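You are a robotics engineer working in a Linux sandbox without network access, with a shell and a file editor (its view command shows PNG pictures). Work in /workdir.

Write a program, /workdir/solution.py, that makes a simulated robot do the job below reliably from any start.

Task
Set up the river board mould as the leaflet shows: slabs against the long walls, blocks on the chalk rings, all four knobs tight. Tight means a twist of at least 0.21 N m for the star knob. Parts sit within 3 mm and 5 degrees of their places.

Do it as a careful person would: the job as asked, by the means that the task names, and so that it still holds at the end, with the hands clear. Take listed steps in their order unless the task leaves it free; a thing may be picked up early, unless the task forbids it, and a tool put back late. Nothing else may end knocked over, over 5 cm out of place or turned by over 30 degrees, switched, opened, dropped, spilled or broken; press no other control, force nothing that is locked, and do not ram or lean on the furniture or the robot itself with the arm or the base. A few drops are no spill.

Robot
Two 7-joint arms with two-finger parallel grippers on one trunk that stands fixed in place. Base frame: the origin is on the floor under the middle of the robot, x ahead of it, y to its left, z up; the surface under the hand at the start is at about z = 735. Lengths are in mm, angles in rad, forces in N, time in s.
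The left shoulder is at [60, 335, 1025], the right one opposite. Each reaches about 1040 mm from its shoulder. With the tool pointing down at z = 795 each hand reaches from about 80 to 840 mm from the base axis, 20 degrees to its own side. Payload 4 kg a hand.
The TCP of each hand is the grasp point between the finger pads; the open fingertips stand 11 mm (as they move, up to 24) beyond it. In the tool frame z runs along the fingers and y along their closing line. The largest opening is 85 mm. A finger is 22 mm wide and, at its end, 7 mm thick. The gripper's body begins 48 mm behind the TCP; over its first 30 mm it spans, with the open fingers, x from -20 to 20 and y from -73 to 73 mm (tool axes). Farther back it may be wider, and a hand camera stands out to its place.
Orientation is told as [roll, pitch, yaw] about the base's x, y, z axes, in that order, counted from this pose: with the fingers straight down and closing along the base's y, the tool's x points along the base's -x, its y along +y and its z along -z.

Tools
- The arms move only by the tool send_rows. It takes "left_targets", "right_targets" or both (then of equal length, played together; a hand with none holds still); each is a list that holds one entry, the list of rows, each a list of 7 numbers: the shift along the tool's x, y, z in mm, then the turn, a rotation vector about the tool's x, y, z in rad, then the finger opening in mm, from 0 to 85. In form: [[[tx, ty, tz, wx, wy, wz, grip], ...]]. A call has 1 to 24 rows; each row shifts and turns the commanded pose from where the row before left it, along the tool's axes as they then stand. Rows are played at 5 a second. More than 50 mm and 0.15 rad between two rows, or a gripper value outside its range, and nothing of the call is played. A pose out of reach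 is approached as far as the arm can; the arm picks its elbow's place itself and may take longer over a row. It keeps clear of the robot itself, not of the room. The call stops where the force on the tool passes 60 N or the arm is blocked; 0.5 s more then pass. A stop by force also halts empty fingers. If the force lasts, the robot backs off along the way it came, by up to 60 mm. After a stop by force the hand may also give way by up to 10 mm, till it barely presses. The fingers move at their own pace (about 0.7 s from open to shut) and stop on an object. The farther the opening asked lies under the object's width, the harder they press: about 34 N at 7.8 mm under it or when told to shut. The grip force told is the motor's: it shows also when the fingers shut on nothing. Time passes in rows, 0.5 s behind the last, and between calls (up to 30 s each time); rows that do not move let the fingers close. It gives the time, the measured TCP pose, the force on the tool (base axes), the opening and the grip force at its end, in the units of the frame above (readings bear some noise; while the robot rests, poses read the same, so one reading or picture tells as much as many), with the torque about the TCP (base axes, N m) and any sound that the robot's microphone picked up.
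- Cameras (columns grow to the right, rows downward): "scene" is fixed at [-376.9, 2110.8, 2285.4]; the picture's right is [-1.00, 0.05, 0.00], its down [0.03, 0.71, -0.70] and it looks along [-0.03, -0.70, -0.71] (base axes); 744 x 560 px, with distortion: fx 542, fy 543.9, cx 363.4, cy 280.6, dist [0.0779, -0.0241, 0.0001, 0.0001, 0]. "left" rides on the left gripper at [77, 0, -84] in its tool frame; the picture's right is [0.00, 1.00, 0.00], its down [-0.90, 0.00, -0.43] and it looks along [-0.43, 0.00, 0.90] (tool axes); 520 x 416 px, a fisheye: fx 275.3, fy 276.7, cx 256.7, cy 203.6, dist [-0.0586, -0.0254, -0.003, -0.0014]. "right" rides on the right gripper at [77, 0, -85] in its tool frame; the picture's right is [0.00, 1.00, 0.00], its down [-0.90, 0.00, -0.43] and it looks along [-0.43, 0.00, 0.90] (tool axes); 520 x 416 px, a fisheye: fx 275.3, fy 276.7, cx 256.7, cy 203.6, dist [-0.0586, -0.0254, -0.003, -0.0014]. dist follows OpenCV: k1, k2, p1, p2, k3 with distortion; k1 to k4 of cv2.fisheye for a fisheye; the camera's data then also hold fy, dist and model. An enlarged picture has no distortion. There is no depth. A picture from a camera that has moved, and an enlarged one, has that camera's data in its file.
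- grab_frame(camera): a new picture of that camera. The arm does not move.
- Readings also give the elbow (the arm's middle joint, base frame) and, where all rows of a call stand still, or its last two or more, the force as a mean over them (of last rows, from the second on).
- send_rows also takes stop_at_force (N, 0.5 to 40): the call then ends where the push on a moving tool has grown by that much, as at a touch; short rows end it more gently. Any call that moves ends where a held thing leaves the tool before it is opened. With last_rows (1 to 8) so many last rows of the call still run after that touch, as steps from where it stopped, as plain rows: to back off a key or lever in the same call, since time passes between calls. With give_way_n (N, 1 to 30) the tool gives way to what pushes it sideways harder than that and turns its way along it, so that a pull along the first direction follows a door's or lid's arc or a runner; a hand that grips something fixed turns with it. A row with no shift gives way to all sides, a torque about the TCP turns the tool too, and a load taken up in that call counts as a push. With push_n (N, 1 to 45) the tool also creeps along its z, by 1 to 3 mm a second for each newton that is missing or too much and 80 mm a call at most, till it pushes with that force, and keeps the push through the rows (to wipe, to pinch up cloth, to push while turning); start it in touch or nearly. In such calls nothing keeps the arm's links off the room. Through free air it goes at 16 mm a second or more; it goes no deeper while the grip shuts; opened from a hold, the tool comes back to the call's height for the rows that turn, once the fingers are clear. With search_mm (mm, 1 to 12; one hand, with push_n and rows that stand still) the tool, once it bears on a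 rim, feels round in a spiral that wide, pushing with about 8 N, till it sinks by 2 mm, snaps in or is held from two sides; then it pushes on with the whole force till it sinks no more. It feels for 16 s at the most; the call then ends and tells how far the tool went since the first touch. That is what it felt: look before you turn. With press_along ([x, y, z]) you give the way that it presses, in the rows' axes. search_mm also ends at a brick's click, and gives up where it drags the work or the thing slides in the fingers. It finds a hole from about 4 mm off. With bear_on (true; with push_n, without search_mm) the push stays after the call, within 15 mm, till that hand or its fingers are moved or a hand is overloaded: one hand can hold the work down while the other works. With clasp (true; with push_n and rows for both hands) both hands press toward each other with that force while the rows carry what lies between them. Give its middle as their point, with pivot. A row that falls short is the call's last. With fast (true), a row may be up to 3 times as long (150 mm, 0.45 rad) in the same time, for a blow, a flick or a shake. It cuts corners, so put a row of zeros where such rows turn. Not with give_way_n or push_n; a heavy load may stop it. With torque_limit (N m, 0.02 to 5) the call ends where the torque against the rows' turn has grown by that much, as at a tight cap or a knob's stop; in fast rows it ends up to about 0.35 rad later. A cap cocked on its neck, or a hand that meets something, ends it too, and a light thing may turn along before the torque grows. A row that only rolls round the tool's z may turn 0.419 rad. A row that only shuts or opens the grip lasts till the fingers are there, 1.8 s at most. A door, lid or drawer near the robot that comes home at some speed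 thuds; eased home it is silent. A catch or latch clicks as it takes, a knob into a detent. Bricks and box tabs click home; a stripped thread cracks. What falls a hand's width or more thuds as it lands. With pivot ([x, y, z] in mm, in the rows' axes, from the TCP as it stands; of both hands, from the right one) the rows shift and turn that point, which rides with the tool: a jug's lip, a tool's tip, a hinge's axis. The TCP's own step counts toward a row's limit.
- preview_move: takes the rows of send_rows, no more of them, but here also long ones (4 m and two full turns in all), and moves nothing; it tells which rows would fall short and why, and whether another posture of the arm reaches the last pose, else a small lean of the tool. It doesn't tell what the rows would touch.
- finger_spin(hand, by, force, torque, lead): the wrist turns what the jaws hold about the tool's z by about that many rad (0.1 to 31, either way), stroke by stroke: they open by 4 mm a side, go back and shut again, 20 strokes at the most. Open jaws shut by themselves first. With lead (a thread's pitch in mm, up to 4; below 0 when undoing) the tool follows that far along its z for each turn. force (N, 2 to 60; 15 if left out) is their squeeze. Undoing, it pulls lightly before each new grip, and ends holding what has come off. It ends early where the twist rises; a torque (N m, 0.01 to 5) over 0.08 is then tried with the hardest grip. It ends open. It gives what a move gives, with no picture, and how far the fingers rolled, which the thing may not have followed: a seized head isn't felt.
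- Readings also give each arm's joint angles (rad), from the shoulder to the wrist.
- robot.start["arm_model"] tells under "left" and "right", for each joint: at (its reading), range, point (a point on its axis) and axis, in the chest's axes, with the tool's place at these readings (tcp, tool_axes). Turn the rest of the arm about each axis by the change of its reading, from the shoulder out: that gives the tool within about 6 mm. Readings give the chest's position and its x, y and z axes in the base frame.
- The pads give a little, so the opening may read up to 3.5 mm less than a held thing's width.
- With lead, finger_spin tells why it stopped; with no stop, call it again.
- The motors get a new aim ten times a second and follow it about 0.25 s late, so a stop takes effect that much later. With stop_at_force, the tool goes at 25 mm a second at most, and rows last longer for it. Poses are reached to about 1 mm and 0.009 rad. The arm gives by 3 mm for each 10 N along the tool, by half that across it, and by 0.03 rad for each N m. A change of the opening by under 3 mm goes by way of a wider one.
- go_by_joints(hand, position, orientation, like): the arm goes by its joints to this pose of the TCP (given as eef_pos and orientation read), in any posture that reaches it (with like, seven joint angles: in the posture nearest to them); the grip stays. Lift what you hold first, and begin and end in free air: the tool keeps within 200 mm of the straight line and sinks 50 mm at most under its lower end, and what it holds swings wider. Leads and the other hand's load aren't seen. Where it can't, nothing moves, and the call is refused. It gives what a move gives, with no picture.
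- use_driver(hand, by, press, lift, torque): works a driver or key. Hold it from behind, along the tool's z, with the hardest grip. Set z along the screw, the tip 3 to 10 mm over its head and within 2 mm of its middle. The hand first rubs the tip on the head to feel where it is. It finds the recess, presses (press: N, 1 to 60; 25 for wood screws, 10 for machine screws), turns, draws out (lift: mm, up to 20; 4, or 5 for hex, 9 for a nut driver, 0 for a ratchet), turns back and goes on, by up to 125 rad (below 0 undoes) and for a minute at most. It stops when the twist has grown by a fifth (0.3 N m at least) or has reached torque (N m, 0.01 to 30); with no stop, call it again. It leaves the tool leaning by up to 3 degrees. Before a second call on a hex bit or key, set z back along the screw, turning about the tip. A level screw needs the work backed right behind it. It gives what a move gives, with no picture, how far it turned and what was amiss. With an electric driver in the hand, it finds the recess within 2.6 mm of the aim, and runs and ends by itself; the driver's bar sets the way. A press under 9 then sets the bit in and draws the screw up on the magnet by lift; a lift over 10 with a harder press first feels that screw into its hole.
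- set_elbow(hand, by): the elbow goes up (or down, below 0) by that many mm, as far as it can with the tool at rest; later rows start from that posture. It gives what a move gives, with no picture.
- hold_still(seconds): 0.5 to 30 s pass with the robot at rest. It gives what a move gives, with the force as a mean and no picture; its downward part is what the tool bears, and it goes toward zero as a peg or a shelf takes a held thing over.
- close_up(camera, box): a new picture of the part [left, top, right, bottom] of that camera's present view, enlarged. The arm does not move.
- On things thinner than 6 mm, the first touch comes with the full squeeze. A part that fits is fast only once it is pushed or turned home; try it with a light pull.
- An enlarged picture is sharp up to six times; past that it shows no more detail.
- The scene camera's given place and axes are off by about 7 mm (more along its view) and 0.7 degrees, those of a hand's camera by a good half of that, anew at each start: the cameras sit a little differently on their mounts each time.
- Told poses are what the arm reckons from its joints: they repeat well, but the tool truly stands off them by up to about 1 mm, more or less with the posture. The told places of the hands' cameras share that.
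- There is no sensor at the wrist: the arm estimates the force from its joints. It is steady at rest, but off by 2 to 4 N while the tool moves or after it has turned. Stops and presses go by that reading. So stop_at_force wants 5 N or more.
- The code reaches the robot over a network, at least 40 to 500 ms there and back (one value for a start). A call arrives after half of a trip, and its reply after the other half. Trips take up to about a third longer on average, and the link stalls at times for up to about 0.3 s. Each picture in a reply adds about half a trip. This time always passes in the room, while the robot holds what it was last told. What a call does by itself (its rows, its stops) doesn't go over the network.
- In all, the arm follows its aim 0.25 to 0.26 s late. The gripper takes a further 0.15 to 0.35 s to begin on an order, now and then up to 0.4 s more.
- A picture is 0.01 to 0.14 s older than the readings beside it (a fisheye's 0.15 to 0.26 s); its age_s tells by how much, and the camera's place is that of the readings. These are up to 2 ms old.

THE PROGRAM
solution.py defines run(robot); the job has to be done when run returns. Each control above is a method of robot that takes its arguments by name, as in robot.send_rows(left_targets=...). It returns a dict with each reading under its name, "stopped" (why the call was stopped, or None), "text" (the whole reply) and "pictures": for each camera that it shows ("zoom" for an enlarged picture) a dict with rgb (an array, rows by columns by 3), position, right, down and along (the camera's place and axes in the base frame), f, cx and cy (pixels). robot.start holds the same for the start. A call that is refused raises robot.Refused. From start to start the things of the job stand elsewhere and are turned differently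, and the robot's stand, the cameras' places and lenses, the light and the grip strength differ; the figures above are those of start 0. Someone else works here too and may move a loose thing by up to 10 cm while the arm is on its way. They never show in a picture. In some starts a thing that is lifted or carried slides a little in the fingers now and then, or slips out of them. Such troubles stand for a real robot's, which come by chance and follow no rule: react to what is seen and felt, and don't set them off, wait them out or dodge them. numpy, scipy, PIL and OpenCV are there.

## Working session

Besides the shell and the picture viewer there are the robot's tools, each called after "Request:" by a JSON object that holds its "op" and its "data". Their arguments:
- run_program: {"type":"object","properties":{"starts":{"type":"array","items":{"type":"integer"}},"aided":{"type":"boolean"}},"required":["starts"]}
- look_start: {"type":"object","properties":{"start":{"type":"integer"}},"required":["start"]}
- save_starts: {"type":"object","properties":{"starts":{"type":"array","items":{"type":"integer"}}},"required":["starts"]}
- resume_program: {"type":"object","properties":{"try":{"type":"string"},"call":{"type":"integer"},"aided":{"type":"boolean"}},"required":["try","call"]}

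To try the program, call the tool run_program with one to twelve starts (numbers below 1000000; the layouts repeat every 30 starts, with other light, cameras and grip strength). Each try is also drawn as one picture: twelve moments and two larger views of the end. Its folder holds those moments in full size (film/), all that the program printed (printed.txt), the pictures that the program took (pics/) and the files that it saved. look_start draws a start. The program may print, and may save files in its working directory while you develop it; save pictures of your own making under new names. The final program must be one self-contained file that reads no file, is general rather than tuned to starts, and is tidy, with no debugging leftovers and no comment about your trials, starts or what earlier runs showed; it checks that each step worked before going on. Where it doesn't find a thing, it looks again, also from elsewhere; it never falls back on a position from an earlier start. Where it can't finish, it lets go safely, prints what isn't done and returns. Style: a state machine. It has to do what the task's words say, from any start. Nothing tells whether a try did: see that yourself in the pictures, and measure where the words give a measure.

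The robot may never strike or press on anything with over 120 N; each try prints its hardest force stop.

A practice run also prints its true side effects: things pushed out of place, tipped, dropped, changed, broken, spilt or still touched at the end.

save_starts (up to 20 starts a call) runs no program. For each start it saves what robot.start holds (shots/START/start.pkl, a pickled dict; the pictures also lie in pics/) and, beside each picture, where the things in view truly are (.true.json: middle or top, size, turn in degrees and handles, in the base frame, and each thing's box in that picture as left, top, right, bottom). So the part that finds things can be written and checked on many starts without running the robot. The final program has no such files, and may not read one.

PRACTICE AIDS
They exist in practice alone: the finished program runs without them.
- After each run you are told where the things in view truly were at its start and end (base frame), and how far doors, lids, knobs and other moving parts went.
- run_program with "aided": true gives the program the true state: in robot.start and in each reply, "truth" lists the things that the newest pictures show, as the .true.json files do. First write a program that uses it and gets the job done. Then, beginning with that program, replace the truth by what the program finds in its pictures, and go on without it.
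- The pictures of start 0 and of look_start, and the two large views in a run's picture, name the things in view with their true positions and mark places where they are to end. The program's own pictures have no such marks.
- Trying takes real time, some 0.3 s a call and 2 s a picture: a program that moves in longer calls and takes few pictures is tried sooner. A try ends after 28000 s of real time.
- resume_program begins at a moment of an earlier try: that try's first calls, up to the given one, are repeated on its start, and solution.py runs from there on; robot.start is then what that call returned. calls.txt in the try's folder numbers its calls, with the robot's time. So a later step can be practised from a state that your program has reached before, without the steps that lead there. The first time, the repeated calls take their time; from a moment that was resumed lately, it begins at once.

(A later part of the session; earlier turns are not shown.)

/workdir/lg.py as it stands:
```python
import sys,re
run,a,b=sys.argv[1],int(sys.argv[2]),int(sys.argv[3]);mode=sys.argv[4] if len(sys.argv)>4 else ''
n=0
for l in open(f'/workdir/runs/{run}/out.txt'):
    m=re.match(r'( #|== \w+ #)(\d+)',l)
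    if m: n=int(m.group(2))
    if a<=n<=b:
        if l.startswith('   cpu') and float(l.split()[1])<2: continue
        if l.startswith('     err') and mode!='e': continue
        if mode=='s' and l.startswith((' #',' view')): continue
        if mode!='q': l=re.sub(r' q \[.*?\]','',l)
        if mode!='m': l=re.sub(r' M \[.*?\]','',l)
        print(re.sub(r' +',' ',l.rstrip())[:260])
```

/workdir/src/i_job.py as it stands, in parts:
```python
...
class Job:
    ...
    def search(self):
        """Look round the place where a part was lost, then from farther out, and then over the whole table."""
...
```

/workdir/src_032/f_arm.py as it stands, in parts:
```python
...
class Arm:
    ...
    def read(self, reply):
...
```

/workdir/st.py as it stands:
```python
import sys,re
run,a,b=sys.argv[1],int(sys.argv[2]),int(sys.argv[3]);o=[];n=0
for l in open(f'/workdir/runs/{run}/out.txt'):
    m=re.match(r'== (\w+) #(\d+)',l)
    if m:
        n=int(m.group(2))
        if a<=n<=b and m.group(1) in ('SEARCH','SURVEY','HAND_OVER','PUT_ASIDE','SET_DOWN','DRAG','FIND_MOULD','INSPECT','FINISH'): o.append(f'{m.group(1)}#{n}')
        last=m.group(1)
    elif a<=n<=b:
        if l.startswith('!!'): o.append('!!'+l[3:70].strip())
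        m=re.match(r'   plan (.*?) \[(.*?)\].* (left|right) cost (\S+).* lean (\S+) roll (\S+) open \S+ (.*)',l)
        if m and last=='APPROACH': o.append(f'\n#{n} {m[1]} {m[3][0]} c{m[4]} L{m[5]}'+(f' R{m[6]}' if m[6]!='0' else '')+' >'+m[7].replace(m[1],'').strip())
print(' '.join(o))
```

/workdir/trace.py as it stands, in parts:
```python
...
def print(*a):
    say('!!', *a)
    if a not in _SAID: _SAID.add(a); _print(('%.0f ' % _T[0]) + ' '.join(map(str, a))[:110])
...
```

Request:
{"op": "run_program", "data": {"starts": [186,187,188,189,190,172,173,175,165,166,171]}}

```text
start 186: the program ran to its end; ended at 1628 s after 779 calls; force stops 0; side effects: none; picture: runs/034_start186/film.png
truly, at the start (base frame, mm): long mould wall middle [540.0, 75.0, 773.0], turned -180.0 degrees; short mould wall middle [422.0, 226.0, 773.0], turned 45.0 degrees; live-edge walnut slab middle [560.0, -332.0, 764.0], turned 0.0 degrees; clamp bar middle [605.0, 243.0, 758.0], turned 172.0 degrees; long mould wall middle [540.0, 125.0, 773.0], turned -180.0 degrees; short mould wall middle [601.0, 173.0, 773.0], turned 0.0 degrees; live-edge walnut slab middle [560.0, -412.0, 764.0], turned 0.0 degrees; clamp bar middle [489.0, -536.0, 752.0], turned -51.0 degrees; hold-down block middle [418.0, -7.0, 762.0], turned 112.0 degrees; hold-down block middle [450.0, -58.0, 762.0], turned -90.0 degrees; hold-down block middle [466.0, -123.0, 762.0], turned 15.0 degrees; hold-down block middle [443.0, -217.0, 762.0], turned -78.0 degrees; round spirit level middle [366.0, -284.0, 760.0], turned -56.0 degrees; star knob middle [360.0, -3.0, 763.0], turned 102.0 degrees; star knob middle [388.0, -71.0, 763.0], turned -90.0 degrees; star knob middle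 [382.0, -174.0, 763.0], turned -78.0 degrees
truly, at the end (base frame, mm): long mould wall middle [510.0, -102.0, 789.0], turned -90.0 degrees; short mould wall middle [581.0, 5.0, 789.0], turned 180.0 degrees; live-edge walnut slab middle [615.0, -103.0, 780.0], turned 90.0 degrees; clamp bar middle [578.0, -159.0, 814.0], turned 180.0 degrees; long mould wall middle [647.0, -103.0, 789.0], turned 90.0 degrees; short mould wall middle [579.0, -211.0, 789.0], turned 0.0 degrees; live-edge walnut slab middle [542.0, -104.0, 780.0], turned -90.0 degrees; clamp bar middle [579.0, -49.0, 814.0], turned -1.0 degrees; hold-down block middle [621.0, -48.0, 800.0], turned 104.0 degrees; hold-down block middle [620.0, -159.0, 800.0], turned -93.0 degrees; hold-down block middle [536.0, -158.0, 800.0], turned 15.0 degrees; hold-down block middle [537.0, -48.0, 800.0], turned -79.0 degrees; round spirit level middle [577.0, -256.0, 772.0], turned 115.0 degrees; star knob middle [647.0, -49.0, 829.0], turned 123.0 degrees; star knob middle [510.0, -158.0, 829.0], turned -67.0 degrees; star knob middle [646.0, -159.0, 829.0], turned 113.0 degrees
630 CARRY: the arm was stopped on its way
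1620 The mould is set up.
real 2681 cpu 152 mem 284

start 187: the program ran to its end; ended at 1311 s after 666 calls; force stops 0; side effects: none; picture: runs/034_start187/film.png
truly, at the start (base frame, mm): long mould wall middle [540.0, 125.0, 773.0], turned 180.0 degrees; short mould wall middle [406.0, 274.0, 773.0], turned -68.0 degrees; live-edge walnut slab middle [560.0, -282.0, 764.0], turned 0.0 degrees; clamp bar middle [560.0, 275.0, 758.0], turned 0.0 degrees; long mould wall middle [540.0, 175.0, 773.0], turned 180.0 degrees; short mould wall middle [601.0, 223.0, 773.0], turned 0.0 degrees; live-edge walnut slab middle [560.0, -362.0, 764.0], turned 0.0 degrees; clamp bar middle [560.0, -431.0, 758.0], turned 0.0 degrees; hold-down block middle [438.0, 55.0, 762.0], turned -11.0 degrees; hold-down block middle [450.0, -8.0, 762.0], turned -90.0 degrees; hold-down block middle [432.0, -99.0, 762.0], turned 123.0 degrees; hold-down block middle [454.0, -169.0, 762.0], turned -40.0 degrees; round spirit level middle [454.0, -216.0, 760.0], turned -91.0 degrees; star knob middle [382.0, 26.0, 763.0], turned -93.0 degrees; star knob middle [385.0, -34.0, 763.0], turned -32.0 degrees; star knob middle [388.0, -87.0, 763.0], turned -90.0 degrees
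truly, at the end (base frame, mm): long mould wall middle [650.0, -55.0, 789.0], turned 90.0 degrees; short mould wall middle [583.0, 54.0, 789.0], turned -1.0 degrees; live-edge walnut slab middle [545.0, -54.0, 780.0], turned -90.0 degrees; clamp bar middle [583.0, 1.0, 814.0], turned -1.0 degrees; long mould wall middle [512.0, -53.0, 789.0], turned -90.0 degrees; short mould wall middle [582.0, -162.0, 789.0], turned -1.0 degrees; live-edge walnut slab middle [618.0, -55.0, 780.0], turned 90.0 degrees; clamp bar middle [582.0, -109.0, 814.0], turned -1.0 degrees; hold-down block middle [624.0, -110.0, 800.0], turned -6.0 degrees; hold-down block middle [539.0, -109.0, 800.0], turned -91.0 degrees; hold-down block middle [540.0, 1.0, 800.0], turned 118.0 degrees; hold-down block middle [625.0, 0.0, 800.0], turned -97.0 degrees; round spirit level middle [579.0, -207.0, 772.0], turned 38.0 degrees; star knob middle [514.0, 1.0, 829.0], turned -54.0 degrees; star knob middle [649.0, -110.0, 829.0], turned 4.0 degrees; star knob middle [650.0, 0.0, 829.0], turned 9.0 degrees
1304 The mould is set up.
real 2045 cpu 131 mem 284

start 188: the program ran to its end; ended at 2014 s after 1118 calls; force stops 0; side effects: none; picture: runs/034_start188/film.png
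truly, at the start (base frame, mm): long mould wall middle [640.0, 125.0, 773.0], turned -180.0 degrees; short mould wall middle [539.0, 223.0, 773.0], turned 0.0 degrees; live-edge walnut slab middle [660.0, -282.0, 764.0], turned 0.0 degrees; clamp bar middle [537.0, 325.0, 740.0], turned -177.0 degrees; long mould wall middle [640.0, 175.0, 773.0], turned -180.0 degrees; short mould wall middle [801.0, 214.0, 755.0], turned -84.0 degrees; live-edge walnut slab middle [660.0, -362.0, 764.0], turned 0.0 degrees; clamp bar middle [660.0, -431.0, 758.0], turned 0.0 degrees; hold-down block middle [533.0, 77.0, 762.0], turned -68.0 degrees; hold-down block middle [550.0, -8.0, 762.0], turned -90.0 degrees; hold-down block middle [550.0, -66.0, 762.0], turned -90.0 degrees; hold-down block middle [546.0, -163.0, 762.0], turned 14.0 degrees; round spirit level middle [529.0, -320.0, 760.0], turned -8.0 degrees; star knob middle [461.0, 73.0, 763.0], turned 30.0 degrees; star knob middle [488.0, -21.0, 763.0], turned -90.0 degrees; star knob middle [507.0, -98.0, 763.0], turned -72.0 degrees
truly, at the end (base frame, mm): long mould wall middle [747.0, -54.0, 789.0], turned 90.0 degrees; short mould wall middle [679.0, 54.0, 789.0], turned 0.0 degrees; live-edge walnut slab middle [642.0, -55.0, 780.0], turned -90.0 degrees; clamp bar middle [679.0, 0.0, 814.0], turned 179.0 degrees; long mould wall middle [609.0, -54.0, 789.0], turned -90.0 degrees; short mould wall middle [678.0, -163.0, 789.0], turned 180.0 degrees; live-edge walnut slab middle [714.0, -54.0, 780.0], turned 90.0 degrees; clamp bar middle [679.0, -109.0, 814.0], turned -1.0 degrees; hold-down block middle [720.0, 1.0, 800.0], turned -66.0 degrees; hold-down block middle [720.0, -110.0, 800.0], turned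 -91.0 degrees; hold-down block middle [636.0, -109.0, 800.0], turned -92.0 degrees; hold-down block middle [637.0, 1.0, 800.0], turned 11.0 degrees; round spirit level middle [676.0, -207.0, 772.0], turned 157.0 degrees; star knob middle [747.0, 0.0, 829.0], turned -44.0 degrees; star knob middle [746.0, -110.0, 829.0], turned -35.0 degrees; star knob middle [611.0, 1.0, 829.0], turned -1.0 degrees
625 GRASP: a finger met something beside a clamp bar
1002 GRASP: the arm was stopped on its way
1060 INSERT: the knob did not meet its stud
2006 The mould is set up.
real 3421 cpu 173 mem 295

start 189: the program ran to its end; ended at 1473 s after 741 calls; force stops 0; side effects: none; picture: runs/034_start189/film.png
truly, at the start (base frame, mm): long mould wall middle [540.0, 225.0, 773.0], turned -180.0 degrees; short mould wall middle [439.0, 323.0, 773.0], turned 0.0 degrees; live-edge walnut slab middle [560.0, -182.0, 764.0], turned 0.0 degrees; clamp bar middle [450.0, 422.0, 740.0], turned 2.0 degrees; long mould wall middle [540.0, 275.0, 773.0], turned -180.0 degrees; short mould wall middle [601.0, 323.0, 773.0], turned 0.0 degrees; live-edge walnut slab middle [560.0, -262.0, 764.0], turned 0.0 degrees; clamp bar middle [421.0, -288.0, 758.0], turned 96.0 degrees; hold-down block middle [450.0, 150.0, 762.0], turned -90.0 degrees; hold-down block middle [461.0, 94.0, 762.0], turned 151.0 degrees; hold-down block middle [450.0, 34.0, 762.0], turned -90.0 degrees; hold-down block middle [450.0, -24.0, 762.0], turned -90.0 degrees; round spirit level middle [520.0, -368.0, 751.0], turned 5.0 degrees; star knob middle [388.0, 145.0, 763.0], turned -90.0 degrees; star knob middle [403.0, 63.0, 763.0], turned 140.0 degrees; star knob middle [379.0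, -79.0, 763.0], turned 157.0 degrees
truly, at the end (base frame, mm): long mould wall middle [650.0, 48.0, 789.0], turned 90.0 degrees; short mould wall middle [582.0, -61.0, 789.0], turned 0.0 degrees; live-edge walnut slab middle [545.0, 48.0, 780.0], turned -90.0 degrees; clamp bar middle [582.0, 102.0, 814.0], turned 0.0 degrees; long mould wall middle [513.0, 47.0, 789.0], turned -90.0 degrees; short mould wall middle [582.0, 156.0, 789.0], turned 0.0 degrees; live-edge walnut slab middle [617.0, 48.0, 780.0], turned 90.0 degrees; clamp bar middle [582.0, -7.0, 814.0], turned 0.0 degrees; hold-down block middle [539.0, -8.0, 800.0], turned -90.0 degrees; hold-down block middle [538.0, 103.0, 800.0], turned 153.0 degrees; hold-down block middle [623.0, -7.0, 800.0], turned -79.0 degrees; hold-down block middle [623.0, 103.0, 800.0], turned -88.0 degrees; round spirit level middle [580.0, -105.0, 772.0], turned -98.0 degrees; star knob middle [513.0, -7.0, 829.0], turned -70.0 degrees; star knob middle [514.0, 103.0, 829.0], turned -179.0 degrees; star knob middle [650.0, 102.0, 829.0], turned -173.0 degrees
1466 The mould is set up.
real 2395 cpu 110 mem 301

start 190: the program ran to its end; ended at 1262 s after 648 calls; force stops 0; side effects: none; picture: runs/034_start190/film.png
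truly, at the start (base frame, mm): long mould wall middle [490.0, 275.0, 773.0], turned 180.0 degrees; short mould wall middle [389.0, 373.0, 773.0], turned 0.0 degrees; live-edge walnut slab middle [510.0, -132.0, 764.0], turned 0.0 degrees; clamp bar middle [426.0, 471.0, 740.0], turned -6.0 degrees; long mould wall middle [510.0, 320.0, 773.0], turned -173.0 degrees; short mould wall middle [551.0, 373.0, 773.0], turned 0.0 degrees; live-edge walnut slab middle [510.0, -212.0, 764.0], turned 0.0 degrees; clamp bar middle [510.0, -281.0, 758.0], turned 0.0 degrees; hold-down block middle [416.0, 187.0, 762.0], turned 143.0 degrees; hold-down block middle [400.0, 142.0, 762.0], turned -90.0 degrees; hold-down block middle [400.0, 84.0, 762.0], turned -90.0 degrees; hold-down block middle [369.0, 8.0, 762.0], turned -148.0 degrees; round spirit level middle [338.0, -49.0, 760.0], turned 25.0 degrees; star knob middle [326.0, 199.0, 763.0], turned -90.0 degrees; star knob middle [338.0, 129.0, 763.0], turned -90.0 degrees; star knob middle [316.0, 45.0, 763.0], turned -176.0 degrees
truly, at the end (base frame, mm): long mould wall middle [600.0, 94.0, 789.0], turned 89.0 degrees; short mould wall middle [530.0, -15.0, 789.0], turned 0.0 degrees; live-edge walnut slab middle [495.0, 95.0, 780.0], turned -90.0 degrees; clamp bar middle [532.0, 149.0, 814.0], turned 0.0 degrees; long mould wall middle [463.0, 94.0, 789.0], turned -90.0 degrees; short mould wall middle [533.0, 201.0, 789.0], turned 0.0 degrees; live-edge walnut slab middle [568.0, 93.0, 780.0], turned 89.0 degrees; clamp bar middle [531.0, 38.0, 814.0], turned -1.0 degrees; hold-down block middle [490.0, 39.0, 800.0], turned 127.0 degrees; hold-down block middle [574.0, 38.0, 800.0], turned -89.0 degrees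; hold-down block middle [490.0, 149.0, 800.0], turned -81.0 degrees; hold-down block middle [575.0, 148.0, 800.0], turned -150.0 degrees; round spirit level middle [529.0, -58.0, 772.0], turned -127.0 degrees; star knob middle [599.0, 39.0, 829.0], turned -120.0 degrees; star knob middle [463.0, 40.0, 829.0], turned -127.0 degrees; star knob middle [464.0, 150.0, 829.0], turned -108.0 degrees
1254 The mould is set up.
real 1912 cpu 94 mem 282

start 172: the program ran to its end; ended at 1836 s after 817 calls; force stops 0; side effects: none; picture: runs/034_start172/film.png
truly, at the start (base frame, mm): long mould wall middle [490.0, 175.0, 773.0], turned -180.0 degrees; short mould wall middle [389.0, 273.0, 773.0], turned 0.0 degrees; live-edge walnut slab middle [510.0, -232.0, 764.0], turned 0.0 degrees; clamp bar middle [510.0, 325.0, 758.0], turned 0.0 degrees; long mould wall middle [490.0, 225.0, 773.0], turned -180.0 degrees; short mould wall middle [551.0, 273.0, 773.0], turned 0.0 degrees; live-edge walnut slab middle [510.0, -312.0, 764.0], turned 0.0 degrees; clamp bar middle [510.0, -381.0, 758.0], turned 0.0 degrees; hold-down block middle [400.0, 100.0, 762.0], turned -90.0 degrees; hold-down block middle [400.0, 42.0, 762.0], turned -90.0 degrees; hold-down block middle [396.0, -83.0, 762.0], turned 69.0 degrees; hold-down block middle [383.0, -189.0, 762.0], turned -104.0 degrees; round spirit level middle [360.0, -284.0, 760.0], turned 85.0 degrees; star knob middle [338.0, 95.0, 763.0], turned -90.0 degrees; star knob middle [290.0, -36.0, 749.0], turned 136.0 degrees; star knob middle [310.0, -87.0, 763.0], turned -34.0 degrees
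truly, at the end (base frame, mm): long mould wall middle [598.0, -4.0, 789.0], turned 90.0 degrees; short mould wall middle [531.0, 104.0, 789.0], turned -1.0 degrees; live-edge walnut slab middle [493.0, -3.0, 780.0], turned -91.0 degrees; clamp bar middle [531.0, 51.0, 814.0], turned 0.0 degrees; long mould wall middle [460.0, -3.0, 789.0], turned -91.0 degrees; short mould wall middle [528.0, -112.0, 789.0], turned 0.0 degrees; live-edge walnut slab middle [564.0, -4.0, 780.0], turned 89.0 degrees; clamp bar middle [529.0, -59.0, 814.0], turned 0.0 degrees; hold-down block middle [570.0, -58.0, 800.0], turned 83.0 degrees; hold-down block middle [487.0, -58.0, 800.0], turned -92.0 degrees; hold-down block middle [488.0, 52.0, 800.0], turned 69.0 degrees; hold-down block middle [571.0, 51.0, 800.0], turned -110.0 degrees; round spirit level middle [528.0, -156.0, 772.0], turned -100.0 degrees; star knob middle [461.0, 51.0, 829.0], turned -99.0 degrees; star knob middle [596.0, -60.0, 829.0], turned -116.0 degrees; star knob middle [460.0, -59.0, 829.0], turned 70.0 degrees
228 GRASP: a finger met something beside a short wall
399 CARRY: the arm was stopped on its way
448 ALIGN: the slab cannot be put down as it is held
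1829 The mould is set up.
real 3053 cpu 302 mem 278

start 173: the program ran to its end; ended at 1610 s after 800 calls; force stops 0; side effects: none; picture: runs/034_start173/film.png
truly, at the start (base frame, mm): long mould wall middle [540.0, 125.0, 773.0], turned -180.0 degrees; short mould wall middle [439.0, 223.0, 773.0], turned 0.0 degrees; live-edge walnut slab middle [560.0, -282.0, 764.0], turned 0.0 degrees; clamp bar middle [456.0, 330.0, 753.0], turned -46.0 degrees; long mould wall middle [540.0, 175.0, 773.0], turned -180.0 degrees; short mould wall middle [700.0, 224.0, 770.0], turned -175.0 degrees; live-edge walnut slab middle [560.0, -362.0, 764.0], turned 0.0 degrees; clamp bar middle [659.0, -431.0, 758.0], turned -176.0 degrees; hold-down block middle [450.0, 50.0, 762.0], turned -90.0 degrees; hold-down block middle [450.0, -8.0, 762.0], turned -90.0 degrees; hold-down block middle [450.0, -66.0, 762.0], turned -90.0 degrees; hold-down block middle [459.0, -139.0, 762.0], turned 130.0 degrees; round spirit level middle [396.0, -258.0, 760.0], turned 23.0 degrees; star knob middle [366.0, 36.0, 763.0], turned 124.0 degrees; star knob middle [383.0, -36.0, 763.0], turned -100.0 degrees; star knob middle [383.0, -99.0, 763.0], turned -171.0 degrees
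truly, at the end (base frame, mm): long mould wall middle [649.0, -55.0, 789.0], turned 90.0 degrees; short mould wall middle [580.0, -162.0, 789.0], turned 180.0 degrees; live-edge walnut slab middle [544.0, -54.0, 780.0], turned -90.0 degrees; clamp bar middle [581.0, 0.0, 814.0], turned 0.0 degrees; long mould wall middle [511.0, -54.0, 789.0], turned -90.0 degrees; short mould wall middle [582.0, 54.0, 789.0], turned -180.0 degrees; live-edge walnut slab middle [617.0, -53.0, 780.0], turned 90.0 degrees; clamp bar middle [581.0, -109.0, 814.0], turned 180.0 degrees; hold-down block middle [623.0, -109.0, 800.0], turned -87.0 degrees; hold-down block middle [539.0, -109.0, 800.0], turned -92.0 degrees; round spirit level middle [580.0, -206.0, 772.0], turned 161.0 degrees; star knob middle [648.0, -109.0, 829.0], turned 110.0 degrees; star knob middle [512.0, 1.0, 829.0], turned 128.0 degrees; blue work t-shirt middle [729.0, 452.0, 785.0], its own corners (two of the hem, then the upper outer ends) [[686.0, 353.0, 741.0], [704.0, 385.0, 740.0], [769.0, 355.0, 769.0], [754.0, 355.0, 743.0]], the middle of its top edge [750.0, 510.0, 818.0], 12% lying open; washing basket middle [735.0, 455.0, 777.0], turned -180.0 degrees; folded blue t-shirt middle [764.0, -624.0, 764.0], turned -89.0 degrees
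403 INSERT: the slab did not go down
948 CARRY: the arm was stopped on its way
1602 The mould is set up.
real 2706 cpu 146 mem 274

start 175: the program ran to its end; ended at 1622 s after 689 calls; force stops 0; side effects: none; picture: runs/034_start175/film.png
truly, at the start (base frame, mm): long mould wall middle [392.0, 141.0, 773.0], turned -1.0 degrees; short mould wall middle [339.0, 223.0, 773.0], turned 0.0 degrees; live-edge walnut slab middle [460.0, -282.0, 764.0], turned 0.0 degrees; clamp bar middle [326.0, 315.0, 754.0], turned -153.0 degrees; long mould wall middle [440.0, 175.0, 773.0], turned -180.0 degrees; short mould wall middle [501.0, 223.0, 773.0], turned 0.0 degrees; live-edge walnut slab middle [460.0, -362.0, 764.0], turned 0.0 degrees; clamp bar middle [460.0, -431.0, 758.0], turned 0.0 degrees; hold-down block middle [316.0, 51.0, 762.0], turned 51.0 degrees; hold-down block middle [367.0, 0.0, 762.0], turned 112.0 degrees; hold-down block middle [337.0, -69.0, 762.0], turned 94.0 degrees; hold-down block middle [350.0, -124.0, 762.0], turned -90.0 degrees; round spirit level middle [321.0, -314.0, 760.0], turned -36.0 degrees; star knob middle [260.0, 90.0, 763.0], turned -28.0 degrees; star knob middle [236.0, 4.0, 749.0], turned 90.0 degrees; star knob middle [288.0, -87.0, 763.0], turned -90.0 degrees
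truly, at the end (base frame, mm): long mould wall middle [413.0, -52.0, 789.0], turned -91.0 degrees; short mould wall middle [482.0, -161.0, 789.0], turned 0.0 degrees; live-edge walnut slab middle [445.0, -53.0, 780.0], turned -91.0 degrees; clamp bar middle [482.0, 2.0, 814.0], turned 180.0 degrees; long mould wall middle [550.0, -53.0, 789.0], turned 90.0 degrees; short mould wall middle [482.0, 55.0, 789.0], turned -1.0 degrees; live-edge walnut slab middle [518.0, -52.0, 780.0], turned 90.0 degrees; clamp bar middle [482.0, -108.0, 814.0], turned 0.0 degrees; hold-down block middle [525.0, 3.0, 800.0], turned 50.0 degrees; hold-down block middle [439.0, -108.0, 800.0], turned 116.0 degrees; hold-down block middle [524.0, -107.0, 800.0], turned 94.0 degrees; hold-down block middle [440.0, 2.0, 800.0], turned -90.0 degrees; round spirit level middle [480.0, -205.0, 772.0], turned 159.0 degrees; star knob middle [550.0, 2.0, 829.0], turned 7.0 degrees; star knob middle [549.0, -108.0, 829.0], turned -125.0 degrees; star knob middle [414.0, 2.0, 829.0], turned -3.0 degrees
1613 The mould is set up.
real 2873 cpu 216 mem 280

start 165: the program ran to its end; ended at 1512 s after 695 calls; force stops 0; side effects: none; picture: runs/034_start165/film.png
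truly, at the start (base frame, mm): long mould wall middle [540.0, 275.0, 773.0], turned 180.0 degrees; short mould wall middle [439.0, 373.0, 773.0], turned 0.0 degrees; live-edge walnut slab middle [560.0, -132.0, 764.0], turned 0.0 degrees; clamp bar middle [560.0, 425.0, 758.0], turned 0.0 degrees; long mould wall middle [540.0, 325.0, 773.0], turned 180.0 degrees; short mould wall middle [601.0, 373.0, 773.0], turned 0.0 degrees; live-edge walnut slab middle [560.0, -212.0, 764.0], turned 0.0 degrees; clamp bar middle [537.0, -281.0, 758.0], turned 179.0 degrees; hold-down block middle [452.0, 235.0, 762.0], turned 162.0 degrees; hold-down block middle [450.0, 142.0, 762.0], turned -90.0 degrees; hold-down block middle [450.0, 84.0, 762.0], turned -90.0 degrees; hold-down block middle [450.0, 26.0, 762.0], turned -90.0 degrees; round spirit level middle [419.0, -79.0, 760.0], turned -54.0 degrees; star knob middle [388.0, 195.0, 763.0], turned -90.0 degrees; star knob middle [388.0, 129.0, 763.0], turned -90.0 degrees; star knob middle [397.0, 77.0, 763.0], turned -2.0 degrees
truly, at the end (base frame, mm): long mould wall middle [650.0, 93.0, 789.0], turned 90.0 degrees; short mould wall middle [582.0, -15.0, 789.0], turned 0.0 degrees; live-edge walnut slab middle [618.0, 92.0, 780.0], turned 90.0 degrees; clamp bar middle [582.0, 148.0, 814.0], turned 0.0 degrees; long mould wall middle [513.0, 94.0, 789.0], turned -90.0 degrees; short mould wall middle [583.0, 202.0, 789.0], turned 0.0 degrees; live-edge walnut slab middle [546.0, 94.0, 780.0], turned -89.0 degrees; clamp bar middle [581.0, 39.0, 814.0], turned 180.0 degrees; hold-down block middle [624.0, 37.0, 800.0], turned 160.0 degrees; hold-down block middle [540.0, 39.0, 800.0], turned -86.0 degrees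; hold-down block middle [541.0, 148.0, 800.0], turned -87.0 degrees; hold-down block middle [625.0, 148.0, 800.0], turned -93.0 degrees; round spirit level middle [580.0, -58.0, 772.0], turned 134.0 degrees; star knob middle [649.0, 38.0, 829.0], turned -108.0 degrees; star knob middle [650.0, 148.0, 829.0], turned -96.0 degrees; star knob middle [513.0, 39.0, 829.0], turned 13.0 degrees
1048 INSERT: the knob did not meet its stud
1504 The mould is set up.
real 2610 cpu 109 mem 274

start 166: the program ran to its end; ended at 1408 s after 685 calls; force stops 0; side effects: none; picture: runs/034_start166/film.png
truly, at the start (base frame, mm): long mould wall middle [540.0, 125.0, 773.0], turned -180.0 degrees; short mould wall middle [439.0, 223.0, 773.0], turned 0.0 degrees; live-edge walnut slab middle [560.0, -282.0, 764.0], turned 0.0 degrees; clamp bar middle [560.0, 275.0, 758.0], turned 0.0 degrees; long mould wall middle [540.0, 175.0, 773.0], turned -180.0 degrees; short mould wall middle [601.0, 223.0, 773.0], turned 0.0 degrees; live-edge walnut slab middle [560.0, -362.0, 764.0], turned 0.0 degrees; clamp bar middle [560.0, -431.0, 758.0], turned 0.0 degrees; hold-down block middle [450.0, 50.0, 762.0], turned -90.0 degrees; hold-down block middle [461.0, -20.0, 762.0], turned 99.0 degrees; hold-down block middle [447.0, -121.0, 762.0], turned 167.0 degrees; hold-down block middle [425.0, -239.0, 762.0], turned 50.0 degrees; round spirit level middle [421.0, -190.0, 760.0], turned -94.0 degrees; star knob middle [398.0, 30.0, 763.0], turned 113.0 degrees; star knob middle [388.0, -21.0, 763.0], turned -90.0 degrees; star knob middle [369.0, -153.0, 763.0], turned 168.0 degrees
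truly, at the end (base frame, mm): long mould wall middle [648.0, -54.0, 789.0], turned 90.0 degrees; short mould wall middle [580.0, -163.0, 789.0], turned 0.0 degrees; live-edge walnut slab middle [616.0, -54.0, 780.0], turned 90.0 degrees; clamp bar middle [580.0, 0.0, 814.0], turned 0.0 degrees; long mould wall middle [511.0, -55.0, 789.0], turned -91.0 degrees; short mould wall middle [580.0, 53.0, 789.0], turned 0.0 degrees; live-edge walnut slab middle [543.0, -54.0, 780.0], turned -91.0 degrees; clamp bar middle [580.0, -109.0, 814.0], turned 0.0 degrees; hold-down block middle [623.0, -109.0, 800.0], turned -86.0 degrees; hold-down block middle [537.0, -109.0, 800.0], turned 99.0 degrees; hold-down block middle [538.0, 1.0, 800.0], turned 173.0 degrees; hold-down block middle [621.0, 1.0, 800.0], turned 26.0 degrees; round spirit level middle [579.0, -207.0, 772.0], turned 70.0 degrees; star knob middle [647.0, -109.0, 829.0], turned 120.0 degrees; star knob middle [511.0, 0.0, 829.0], turned -60.0 degrees; star knob middle [511.0, -110.0, 829.0], turned 175.0 degrees
1400 The mould is set up.
real 2460 cpu 132 mem 283

start 171: the program ran to its end; ended at 1418 s after 656 calls; force stops 0; side effects: none; picture: runs/034_start171/film.png
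truly, at the start (base frame, mm): long mould wall middle [510.0, 233.0, 773.0], turned -2.0 degrees; short mould wall middle [439.0, 323.0, 773.0], turned 0.0 degrees; live-edge walnut slab middle [560.0, -182.0, 764.0], turned 0.0 degrees; clamp bar middle [471.0, 423.0, 740.0], turned -173.0 degrees; long mould wall middle [540.0, 275.0, 773.0], turned -180.0 degrees; short mould wall middle [653.0, 344.0, 773.0], turned 37.0 degrees; live-edge walnut slab middle [560.0, -262.0, 764.0], turned 0.0 degrees; clamp bar middle [560.0, -331.0, 758.0], turned 0.0 degrees; hold-down block middle [450.0, 150.0, 762.0], turned -90.0 degrees; hold-down block middle [450.0, 92.0, 762.0], turned -90.0 degrees; hold-down block middle [428.0, 20.0, 762.0], turned 31.0 degrees; hold-down block middle [450.0, -24.0, 762.0], turned -90.0 degrees; round spirit level middle [362.0, -154.0, 760.0], turned -19.0 degrees; star knob middle [402.0, 152.0, 763.0], turned 132.0 degrees; star knob middle [404.0, 95.0, 763.0], turned -74.0 degrees; star knob middle [393.0, -41.0, 763.0], turned 175.0 degrees
truly, at the end (base frame, mm): long mould wall middle [649.0, 45.0, 789.0], turned 90.0 degrees; short mould wall middle [579.0, -62.0, 789.0], turned -1.0 degrees; live-edge walnut slab middle [615.0, 47.0, 780.0], turned 90.0 degrees; clamp bar middle [581.0, 102.0, 814.0], turned 179.0 degrees; long mould wall middle [511.0, 47.0, 789.0], turned -91.0 degrees; short mould wall middle [583.0, 154.0, 789.0], turned 0.0 degrees; live-edge walnut slab middle [544.0, 47.0, 780.0], turned -91.0 degrees; clamp bar middle [581.0, -8.0, 814.0], turned 0.0 degrees; hold-down block middle [622.0, -9.0, 800.0], turned -90.0 degrees; hold-down block middle [538.0, -8.0, 800.0], turned -82.0 degrees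; hold-down block middle [539.0, 103.0, 800.0], turned 44.0 degrees; hold-down block middle [622.0, 101.0, 800.0], turned 45.0 degrees; round spirit level middle [579.0, -106.0, 772.0], turned -17.0 degrees; star knob middle [511.0, -7.0, 829.0], turned 112.0 degrees; star knob middle [513.0, 103.0, 829.0], turned -55.0 degrees; star knob middle [649.0, 101.0, 829.0], turned -169.0 degrees
1410 The mould is set up.
real 2102 cpu 91 mem 281
```

```bash
cd /workdir; for s in 186 187 188 189 190 172 173 175 165 166 171; do echo "--- $s"; python st.py 034_start$s 0 2000 | grep -E "!![A-Z]+:|SEARCH|SURVEY|PUT_AS|>None|HAND" | cut -c1-170; done
```

```text
--- 186
#47 long wall r c0.6 L0 >near PUT_ASIDE#56 SET_DOWN#57 
#100 short wall l c0.7 L0 >left PUT_ASIDE#112 SET_DOWN#113 
#158 slab r c1.1 L0 >far SEARCH#160 
#340 clamp bar r c0.7 L0 >right !!CARRY: the arm was stopped on its way SEARCH#350 INSPECT#357 
#607 knob r c10.7 L45 >None SEARCH#612 
#620 knob r c14.6 L45 >None SEARCH#622 
--- 187
--- 188
#66 long wall l c3.0 L-10 >None SET_DOWN#74 
#118 short wall l c5.3 L0 >None SET_DOWN#125 
#303 clamp bar l c8.9 L0 >None !!GRASP: a finger met something beside a clamp bar 
#310 clamp bar l c11.2 L0 >left !!GRASP: a finger met something beside a clamp bar 
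#472 knob r c4.3 L10 >far right !!GRASP: the arm was stopped on its way SEARCH#482 
#489 knob r c4.3 L10 >far right !!INSERT: the knob did not meet its stud 
#683 knob r c6.1 L20 >far left !!INSERT: the knob did not meet its stud 
--- 189
#65 long wall l c0.7 L0 >far PUT_ASIDE#75 SET_DOWN#76 
#688 spirit level r c7.2 L45 >None SET_DOWN#699 SEARCH#705 
--- 190
--- 172
#83 short wall l c0.6 L0 >left PUT_ASIDE#93 SET_DOWN#94 
#101 short wall l c0.6 L0 >left !!GRASP: a finger met something beside a short wall 
#125 short wall l c1.2 L0 >right PUT_ASIDE#136 SET_DOWN#137 
#188 slab r c4.3 L0 >near !!CARRY: the arm was stopped on its way SEARCH#198 
#206 slab r c6.2 L0 >near !!ALIGN: the slab cannot be put down as it is held DRAG#230 
#276 block r c0.7 L0 >far right SEARCH#278 
#505 knob l c2.0 L0 >far left SURVEY#578 SEARCH#618 SEARCH#624 
#631 knob l c14.1 L75 >None SET_DOWN#644 
#650 knob r c4.1 L20 >None SET_DOWN#659 
--- 173
#87 short wall r c0.6 L0 >right PUT_ASIDE#98 SET_DOWN#99 
#105 short wall r c0.6 L0 >right PUT_ASIDE#114 SET_DOWN#115 
#139 short wall l c1.2 L10 >left PUT_ASIDE#149 SET_DOWN#150 
#175 slab r c0.7 L0 >far !!INSERT: the slab did not go down PUT_ASIDE#194 SET_DOWN#195 
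#255 block r c0.6 L0 >near right PUT_ASIDE#268 SET_DOWN#269 
#481 knob r c2.0 L0 >near left !!CARRY: the arm was stopped on its way SEARCH#492 
#498 knob r c2.0 L0 >near left PUT_ASIDE#509 SET_DOWN#511 
--- 175
#84 short wall l c0.6 L0 >left PUT_ASIDE#95 SET_DOWN#96 
#506 knob l c10.4 L90 >None SET_DOWN#517 SEARCH#523 
--- 165
#65 long wall l c0.7 L0 >far PUT_ASIDE#74 SET_DOWN#75 
#447 knob l c2.0 L0 >far left PUT_ASIDE#458 SET_DOWN#460 
#467 knob l c2.0 L0 >far left !!INSERT: the knob did not meet its stud 
--- 166
--- 171
#616 spirit level r c1.0 L0 > SEARCH#621 
```

```bash
cd /workdir && python lg.py 034_start188 303 322 | grep -v "^ view" | cut -c1-200; echo ......; python lg.py 034_start188 474 482 | grep -v "^ view" | cut -c1-250;  echo ......; python lg.py 034_start188 494 512 | grep -v "^ view" | cut -c1-230
```

```text
== CHOOSE #303 t 606
 plan clamp bar [538.54 326.52 740. ] yaw 2.8 up [ -0. 0. 100.] r0.79 left cost 11.9 hold [50.67 0. 21.3 ] lean 0 roll 0 open 24/26/36 None
 cpu 4.3
== APPROACH #303 t 606
 #304 614.5 go<travel r [479.9, -469.7, 999.7] [0.0, 0.003, -1.569] F [-0.7, 1.3, 0.1] gap 36.5 0.1
 #305 619.3 go<travel l [589.0, 330.0, 836.3] [0.0, 0.004, -3.091] F [-0.6, 0.4, 1.8] gap 25.9 0.1
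 plan clamp bar [537.72 327.08 740. ] yaw 2.8 up [ -0. -0. 100.] r0.84 left cost 8.9 hold [-38. 0. 21.3] lean 0 roll 0 open 24/26/36 None
== GRASP #306 t 619
 #307 621.0 go<settle l [575.8, 329.2, 836.8] [0.002, 0.004, -3.091] F [-0.8, 0.2, 0.5] gap 25.9 0.1
 #308 625.2 grasp<<module> l [575.6, 328.7, 768.0] [-0.002, -0.005, -3.091] F [0.5, 0.0, 1.3] gap 25.9 0.1 stopped in row 17 (left hand): the force on the tool changed by as much as was asked; the com
!! GRASP: a finger met something beside a clamp bar
 clamp bar [-139. 382.38 -29.12] yaw 2.5 up [ -0.01 0.03 100. ] r0.84 None | plate [679.14 -54.43 769. ] yaw 0.4 up [ 0
== RECOVER #308 t 625
 #309 626.0 grip<recover l [575.9, 329.4, 768.1] [0.0, -0.005, -3.091] F [0.1, -0.8, 2.2] gap 25.9 0.4
 #310 628.8 go<rise l [576.3, 329.5, 894.3] [-0.002, -0.003, -3.091] F [-0.4, -0.2, 0.4] gap 25.9 0.2
 clamp bar [-139. 382.38 -29.12] yaw 2.5 up [ -0.01 0.03 100. ] r0.84 None | plate [679.14 -54.43 769. ] yaw 0.4 up [ 0
== CHOOSE #310 t 629
 plan clamp bar [537.72 327.08 740. ] yaw 2.8 up [ -0. -0. 100.] r0.84 left cost 11.2 hold [-63.33 0. 21.3 ] lean 0 roll 0 open 24/26/36 left clamp bar
 cpu 3.2
== APPROACH #310 t 629
 #311 634.6 go<travel l [600.5, 330.7, 835.8] [-0.002, -0.005, -3.091] F [0.2, 0.4, 1.5] gap 25.9 0.1
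 plan clamp bar [537.96 327.25 740. ] yaw 2.9 up [ -0. -0. 100.] r0.84 left cost 11.2 hold [-63.33 0. 21.3 ] lean 0 roll 0 open 24/26/36 left clamp bar
== GRASP #312 t 635
 #313 636.0 go<settle l [601.6, 330.3, 836.0] [-0.002, -0.005, -3.091] F [0.0, -0.2, 1.3] gap 25.9 0.1
 #314 640.1 grasp<<module> l [602.2, 330.9, 768.6] [0.002, 0.004, -3.091] F [-0.2, -0.4, 0.1] gap 25.9 0.1 stopped in row 16 (left hand): the force on the tool changed by as much as was asked; the com
!! GRASP: a finger met something beside a clamp bar
 clamp bar [-138.76 382.56 -29.12] yaw 2.6 up [ -0.01 0.03 100. ] r0.84 None | plate [679.14 -54.43 769. ] yaw 0.4 up [ 0
== RECOVER #314 t 640
 #315 641.0 grip<recover l [601.8, 330.9, 768.5] [0.002, 0.004, -3.091] F [1.3, -1.6, -0.6] gap 25.9 0.5
 #316 643.8 go<rise l [601.7, 330.7, 893.4] [0.0, 0.004, -3.091] F [0.7, 1.2, -1.2] gap 25.9 0.1
 clamp bar [-138.76 382.56 -29.12] yaw 2.6 up [ -0.01 0.03 100. ] r0.84 None | plate [679.14 -54.43 769. ] yaw 0.4 up [ 0
== CHOOSE #316 t 644
 plan clamp bar [537.96 327.25 740. ] yaw 2.9 up [ -0. -0. 100.] r0.84 left cost 12.0 hold [-34.82 0. 22.84] lean 10 roll 0 open 24/26/36 left clamp bar
 cpu 3.5
== APPROACH #316 t 644
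 #317 650.1 go<travel l [572.1, 329.4, 837.3] [0.004, 0.171, -3.091] F [0.7, -1.8, -0.5] gap 25.9 0.2
 plan clamp bar [537.86 327.28 740. ] yaw 2.8 up [ -0. -0. 100.] r0.85 left cost 11.9 hold [-34.82 0. 22.84] lean 10 roll 0 open 24/26/36 left clamp bar
== GRASP #318 t 650
 #319 651.7 go<settle l [571.9, 328.6, 837.5] [-0.005, 0.175, -3.091] F [0.9, -0.4, -1.8] gap 25.9 0.0
 #320 655.5 grasp<<module> l [573.5, 328.9, 763.0] [-0.005, 0.173, -3.093] F [-0.5, 0.9, 2.8] gap 25.9 0.1
 #321 656.6 grip<grasp l [573.6, 329.1, 763.1] [0.004, 0.171, -3.091] F [-0.3, 1.5, 3.0] gap 24.0 34.7
......
== GRASP #474 t 992
 #475 994.2 go<settle r [487.7, -25.2, 836.1] [0.0, 0.172, -1.562] F [0.0, 0.9, 0.6] gap 48.7 0.0
 #476 995.0 go<settle r [487.7, -25.1, 835.2] [0.0, 0.172, -1.562] F [0.3, 0.7, 0.8] gap 48.7 0.1
 #477 998.0 grasp<<module> r [487.4, -24.3, 784.3] [0.0, 0.172, -1.562] F [0.3, -1.5, -2.3] gap 48.7 0.1
 #478 1000.0 grip<grasp r [487.3, -24.9, 784.4] [0.0, 0.178, -1.562] F [0.2, -0.6, -1.1] gap 28.1 21.1
 #480 1002.2 go<grasp r [487.7, -24.8, 814.8] [0.0, 0.178, -1.562] F [-0.9, -1.1, -1.4] gap 21.1 0.1 stopped in row 5 (right hand): the held thing left the tool; the commanded pose is now the measured one
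!! GRASP: the arm was stopped on its way
 knob [-190.16 32.13 -6.1 ] yaw 31.1 up [-1.53 0. 99.99] r0.61 None | plate [677.45 -54.37 769. ] yaw -0.1 up [
== RECOVER #480 t 1002
 #481 1003.0 grip<recover r [487.7, -24.8, 814.8] [0.0, 0.178, -1.562] F [-1.3, -0.6, -1.5] gap 21.1 0.0
 #482 1005.4 go<rise r [487.6, -24.9, 896.3] [0.0, 0.178, -1.56] F [0.6, -1.7, -1.1] gap 21.1 0.0
 knob [-189.76 32.24 24.3 ] yaw 31.1 up [-1.53 0. 99.99] r0.61 None | plate [677.45 -54.37 769. ] yaw -0.1 up [
== SEARCH #482 t 1005
......
 #494 1046.4 grip<grasp r [482.4, -19.7, 784.4] [0.002, 0.176, 2.644] F [-0.5, 0.9, 0.4] gap 27.6 23.3
 #496 1048.2 go<grasp r [483.1, -19.1, 814.1] [0.0, 0.176, 2.644] F [-1.2, 0.4, -1.4] gap 27.6 23.8
 knob [-192.43 32.44 -6.03] yaw -28.8 up [ -0.04 -0.12 100. ] r0.60 None | plate [677.45 -54.37 769. ] yaw -0.1 up [
== CARRY #496 t 1048
 #497 1053.7 go<travel r [744.9, -112.8, 894.1] [0.004, 0.18, -1.628] F [-1.1, 1.4, -0.1] gap 27.6 23.3
 knob [-192.43 32.44 -6.03] yaw -28.8 up [ -0.04 -0.12 100. ] r0.60 None | plate [677.45 -54.37 769. ] yaw -0.1 up [
== ALIGN #497 t 1054
 held shift [-0.84 -0.46 -0.2 ] turn [-0.03 0.01 -0.27] r0.88
 #500 1056.0 go<align r [746.1, -112.1, 881.2] [0.004, 0.18, -1.628] F [0.2, 0.9, 0.4] gap 27.6 23.0
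 held shift [ 0.14 -0.3 0.1 ] turn [-0.15 0.08 0.27] r0.87
 #503 1057.5 go<settle r [746.4, -112.2, 881.7] [0.002, 0.169, -1.628] F [-0.7, 0.8, 0.8] gap 27.6 22.8
 knob [ 67.88 -54.55 90.8 ] yaw 86.4 up [ -0.41 -0.47 100. ] r0.87 None | plate [678.2 -54.75 769. ] yaw -0.1 up [
== INSERT #503 t 1058
 #504 1059.5 sink<insert r [746.4, -112.7, 856.8] [0.0, 0.171, -1.63] F [1.7, 0.7, -1.9] gap 27.6 23.4
!! INSERT: the knob did not meet its stud
 knob [ 67.88 -54.55 90.8 ] yaw 86.4 up [ -0.41 -0.47 100. ] r0.87 None | plate [678.2 -54.75 769. ] yaw -0.1 up [
== RECOVER #504 t 1060
 #505 1061.1 go<recover r [746.9, -111.7, 894.4] [-0.002, 0.175, -1.63] F [0.8, -0.5, -0.2] gap 27.6 23.5
 knob [ 67.88 -54.55 90.8 ] yaw 86.4 up [ -0.41 -0.47 100. ] r0.87 None | plate [678.2 -54.75 769. ] yaw -0.1 up [
== CARRY #505 t 1061
 #506 1063.8 go<travel r [746.8, -112.5, 894.1] [-0.002, 0.175, -1.63] F [0.2, 0.3, -0.6] gap 27.6 23.6
 knob [ 67.88 -54.55 90.8 ] yaw 86.4 up [ -0.41 -0.47 100. ] r0.87 None | plate [678.2 -54.75 769. ] yaw -0.1 up [
== ALIGN #506 t 1064
 held shift [-0.49 0.2 0.07] turn [ 0.34 0.12 -0.26] r0.88
 #509 1066.1 go<align r [745.5, -112.0, 882.2] [0.005, 0.171, -1.628] F [0.1, 1.2, -0.2] gap 27.6 22.6
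 held shift [0.25 0.26 0.19] turn [-0.15 0.08 0.17] r0.85
 #512 1067.7 go<settle r [745.5, -112.0, 882.0] [0.003, 0.171, -1.628] F [1.0, 0.6, -0.6] gap 27.6 23.3
 knob [ 67.46 -55.06 91.47] yaw 86.5 up [ -0.19 0.08 100. ] r0.85 None | plate [678.43 -54.62 769.01] yaw -0.0 up [
== INSERT #512 t 1068
```

```bash
cd /workdir && python - <<'E'
import re,glob,numpy as np
H=[];S=[];T=[]
for f in sorted(glob.glob('runs/0[23][0-9]_*/out.txt')):
    if int(f[5:8])<27: continue
    t=open(f).read()
    for m in re.finditer(r'== START_THREAD.*?\n(.*?)   cpu',t,re.S):
        h=re.search(r' h (-?[\d.]+)',m[1])
        if h: H.append(float(h[1]))
        S.append(m[1].count('press<'))
    for m in re.finditer(r'== CHECK_KNOB.*?turned (\d+) h (\S+)',t,re.S): T.append((int(m[1]),float(m[2])))
print(len(H),np.percentile(H,[0,1,10,50,90,99,100]),np.bincount(S));T=np.array(T);print(len(T),np.percentile(T,[0,1,10,50,90,99,100],axis=0).T)
E
python lg.py 034_start165 476 480 | grep -v "^ view" | cut -c1-230 | tail -8; echo ....; python lg.py 034_start173 183 194 | grep -v "^ view" | cut -c1-250
```

```text
120 [3.4   3.976 4.9   5.35  5.6   5.981 6.1  ] [  0 113   7]
236 [[ 2.04100e+03  2.04705e+03  2.16200e+03  2.23000e+03  2.27000e+03
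   2.44000e+03  2.44800e+03]
 [-2.20000e+00 -9.00000e-01 -3.00000e-01  2.50000e-01  8.00000e-01
   2.76500e+00  4.60000e+00]]
 #476 1041.3 go<travel l [648.1, 150.6, 894.0] [-0.009, 0.0, -0.826] F [-0.9, 0.1, -1.7] gap 27.5 23.2
 knob [-199.99 20.87 -6. ] yaw 150.3 up [ 0.31 -0.57 100. ] r0.73 None | plate [579.6 94.6 769.01] yaw 0.5 up [ 0
== ALIGN #476 t 1041
 held shift [-0.87 0.57 -0.25] turn [ 0.6 -0. -0.06] r0.83
 #479 1044.2 go<align l [647.6, 149.6, 881.0] [0.0, 0.002, -0.817] F [0.3, -1.7, 1.2] gap 27.5 22.6
 held shift [ 0.46 -0.07 -0.03] turn [-0.25 0.05 -0.32] r0.80
....
 #183 385.7 go<grasp r [561.1, -361.4, 812.4] [-0.007, 0.002, 3.138] F [-1.4, -2.1, -2.1] gap 48.0 33.8
 slab [ -17.93 -307. -4.97] yaw -0.3 up [ -0.03 0.15 100. ] r0.78 None | plate [579.4 -54.89 769. ] yaw -0.1 up [ -
== CARRY #183 t 386
 #184 390.7 go<travel r [599.3, -54.6, 920.0] [-0.005, 0.0, -1.578] F [-0.7, -0.3, -2.1] gap 48.0 34.0
 slab [ -17.93 -307. -4.97] yaw -0.3 up [ -0.03 0.15 100. ] r0.78 None | plate [579.4 -54.89 769. ] yaw -0.1 up [ -
== ALIGN #184 t 391
 held shift [-0.89 0.77 -0.08] turn [ 0.06 -0.02 0.1 ] r0.97
 #186 393.8 go<align r [599.1, -53.8, 845.4] [-0.005, 0.002, -1.569] F [0.0, 1.9, -0.9] gap 48.0 34.0
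 held shift [-0.05 -0.19 -0.15] turn [-0.03 -0.12 0.02] r0.96
 #188 395.0 go<settle r [599.1, -53.7, 845.5] [-0.005, 0.002, -1.569] F [0.0, 1.7, -1.0] gap 48.0 33.5
 slab [20.01 -0.14 57.73] yaw 89.8 up [ -0.07 0.31 100. ] r0.96 None | plate [580.32 -55.05 769. ] yaw 0.0 up [ -0
== INSERT #188 t 395
 #189 395.8 sink<insert r [598.6, -53.2, 841.6] [-0.012, 0.005, -1.56] F [0.3, 0.1, -0.8] gap 48.0 33.9
 #190 400.8 wriggle<insert r [598.5, -53.1, 835.2] [-0.004, 0.007, -1.56] F [0.5, -1.9, 1.7] gap 47.7 33.3
 #191 402.6 sink<insert r [599.7, -52.9, 822.3] [-0.002, 0.007, -1.56] F [1.3, -0.4, -0.8] gap 47.7 33.9 stopped in row 6 (right hand): the force on the tool changed by as much as was asked; the commanded pose now lies on the row's line, as far along
!! INSERT: the slab did not go down
 slab [20.01 -0.14 57.73] yaw 89.8 up [ -0.07 0.31 100. ] r0.96 None | plate [580.32 -55.05 769. ] yaw 0.0 up [ -0
== RECOVER #191 t 403
 #192 405.4 go<recover r [598.2, -53.7, 919.3] [-0.003, 0.005, -1.56] F [-1.6, 2.9, -4.9] gap 47.7 33.7
 slab [20.01 -0.14 57.73] yaw 89.8 up [ -0.07 0.31 100. ] r0.96 None | plate [580.32 -55.05 769. ] yaw 0.0 up [ -0
== CARRY #192 t 405
 #193 408.0 go<travel r [598.2, -53.8, 919.2] [-0.003, 0.005, -1.56] F [-1.4, 1.7, -4.4] gap 47.7 33.3
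 slab [20.01 -0.14 57.73] yaw 89.8 up [ -0.07 0.31 100. ] r0.96 None | plate [580.32 -55.05 769. ] yaw 0.0 up [ -0
== ALIGN #193 t 408
 held SLID shift [ 4.16 -0.21 3.42] turn [ 0.05 11.43 1.66] r0.97
 slab [ 18.9 4.1 128.13] yaw 88.6 up [ -0.26 -19.79 98.02] r0.97 None | plate [580.32 -55.05 769. ] yaw 0.0 up [ -0
== PUT_ASIDE #194 t 408
 slab [ 18.9 4.1 128.13] yaw 88.6 up [ -0.26 -19.79 98.02] r0.97 None | plate [580.32 -55.05 769. ] yaw 0.0 up [ -0
== CARRY #194 t 408
```

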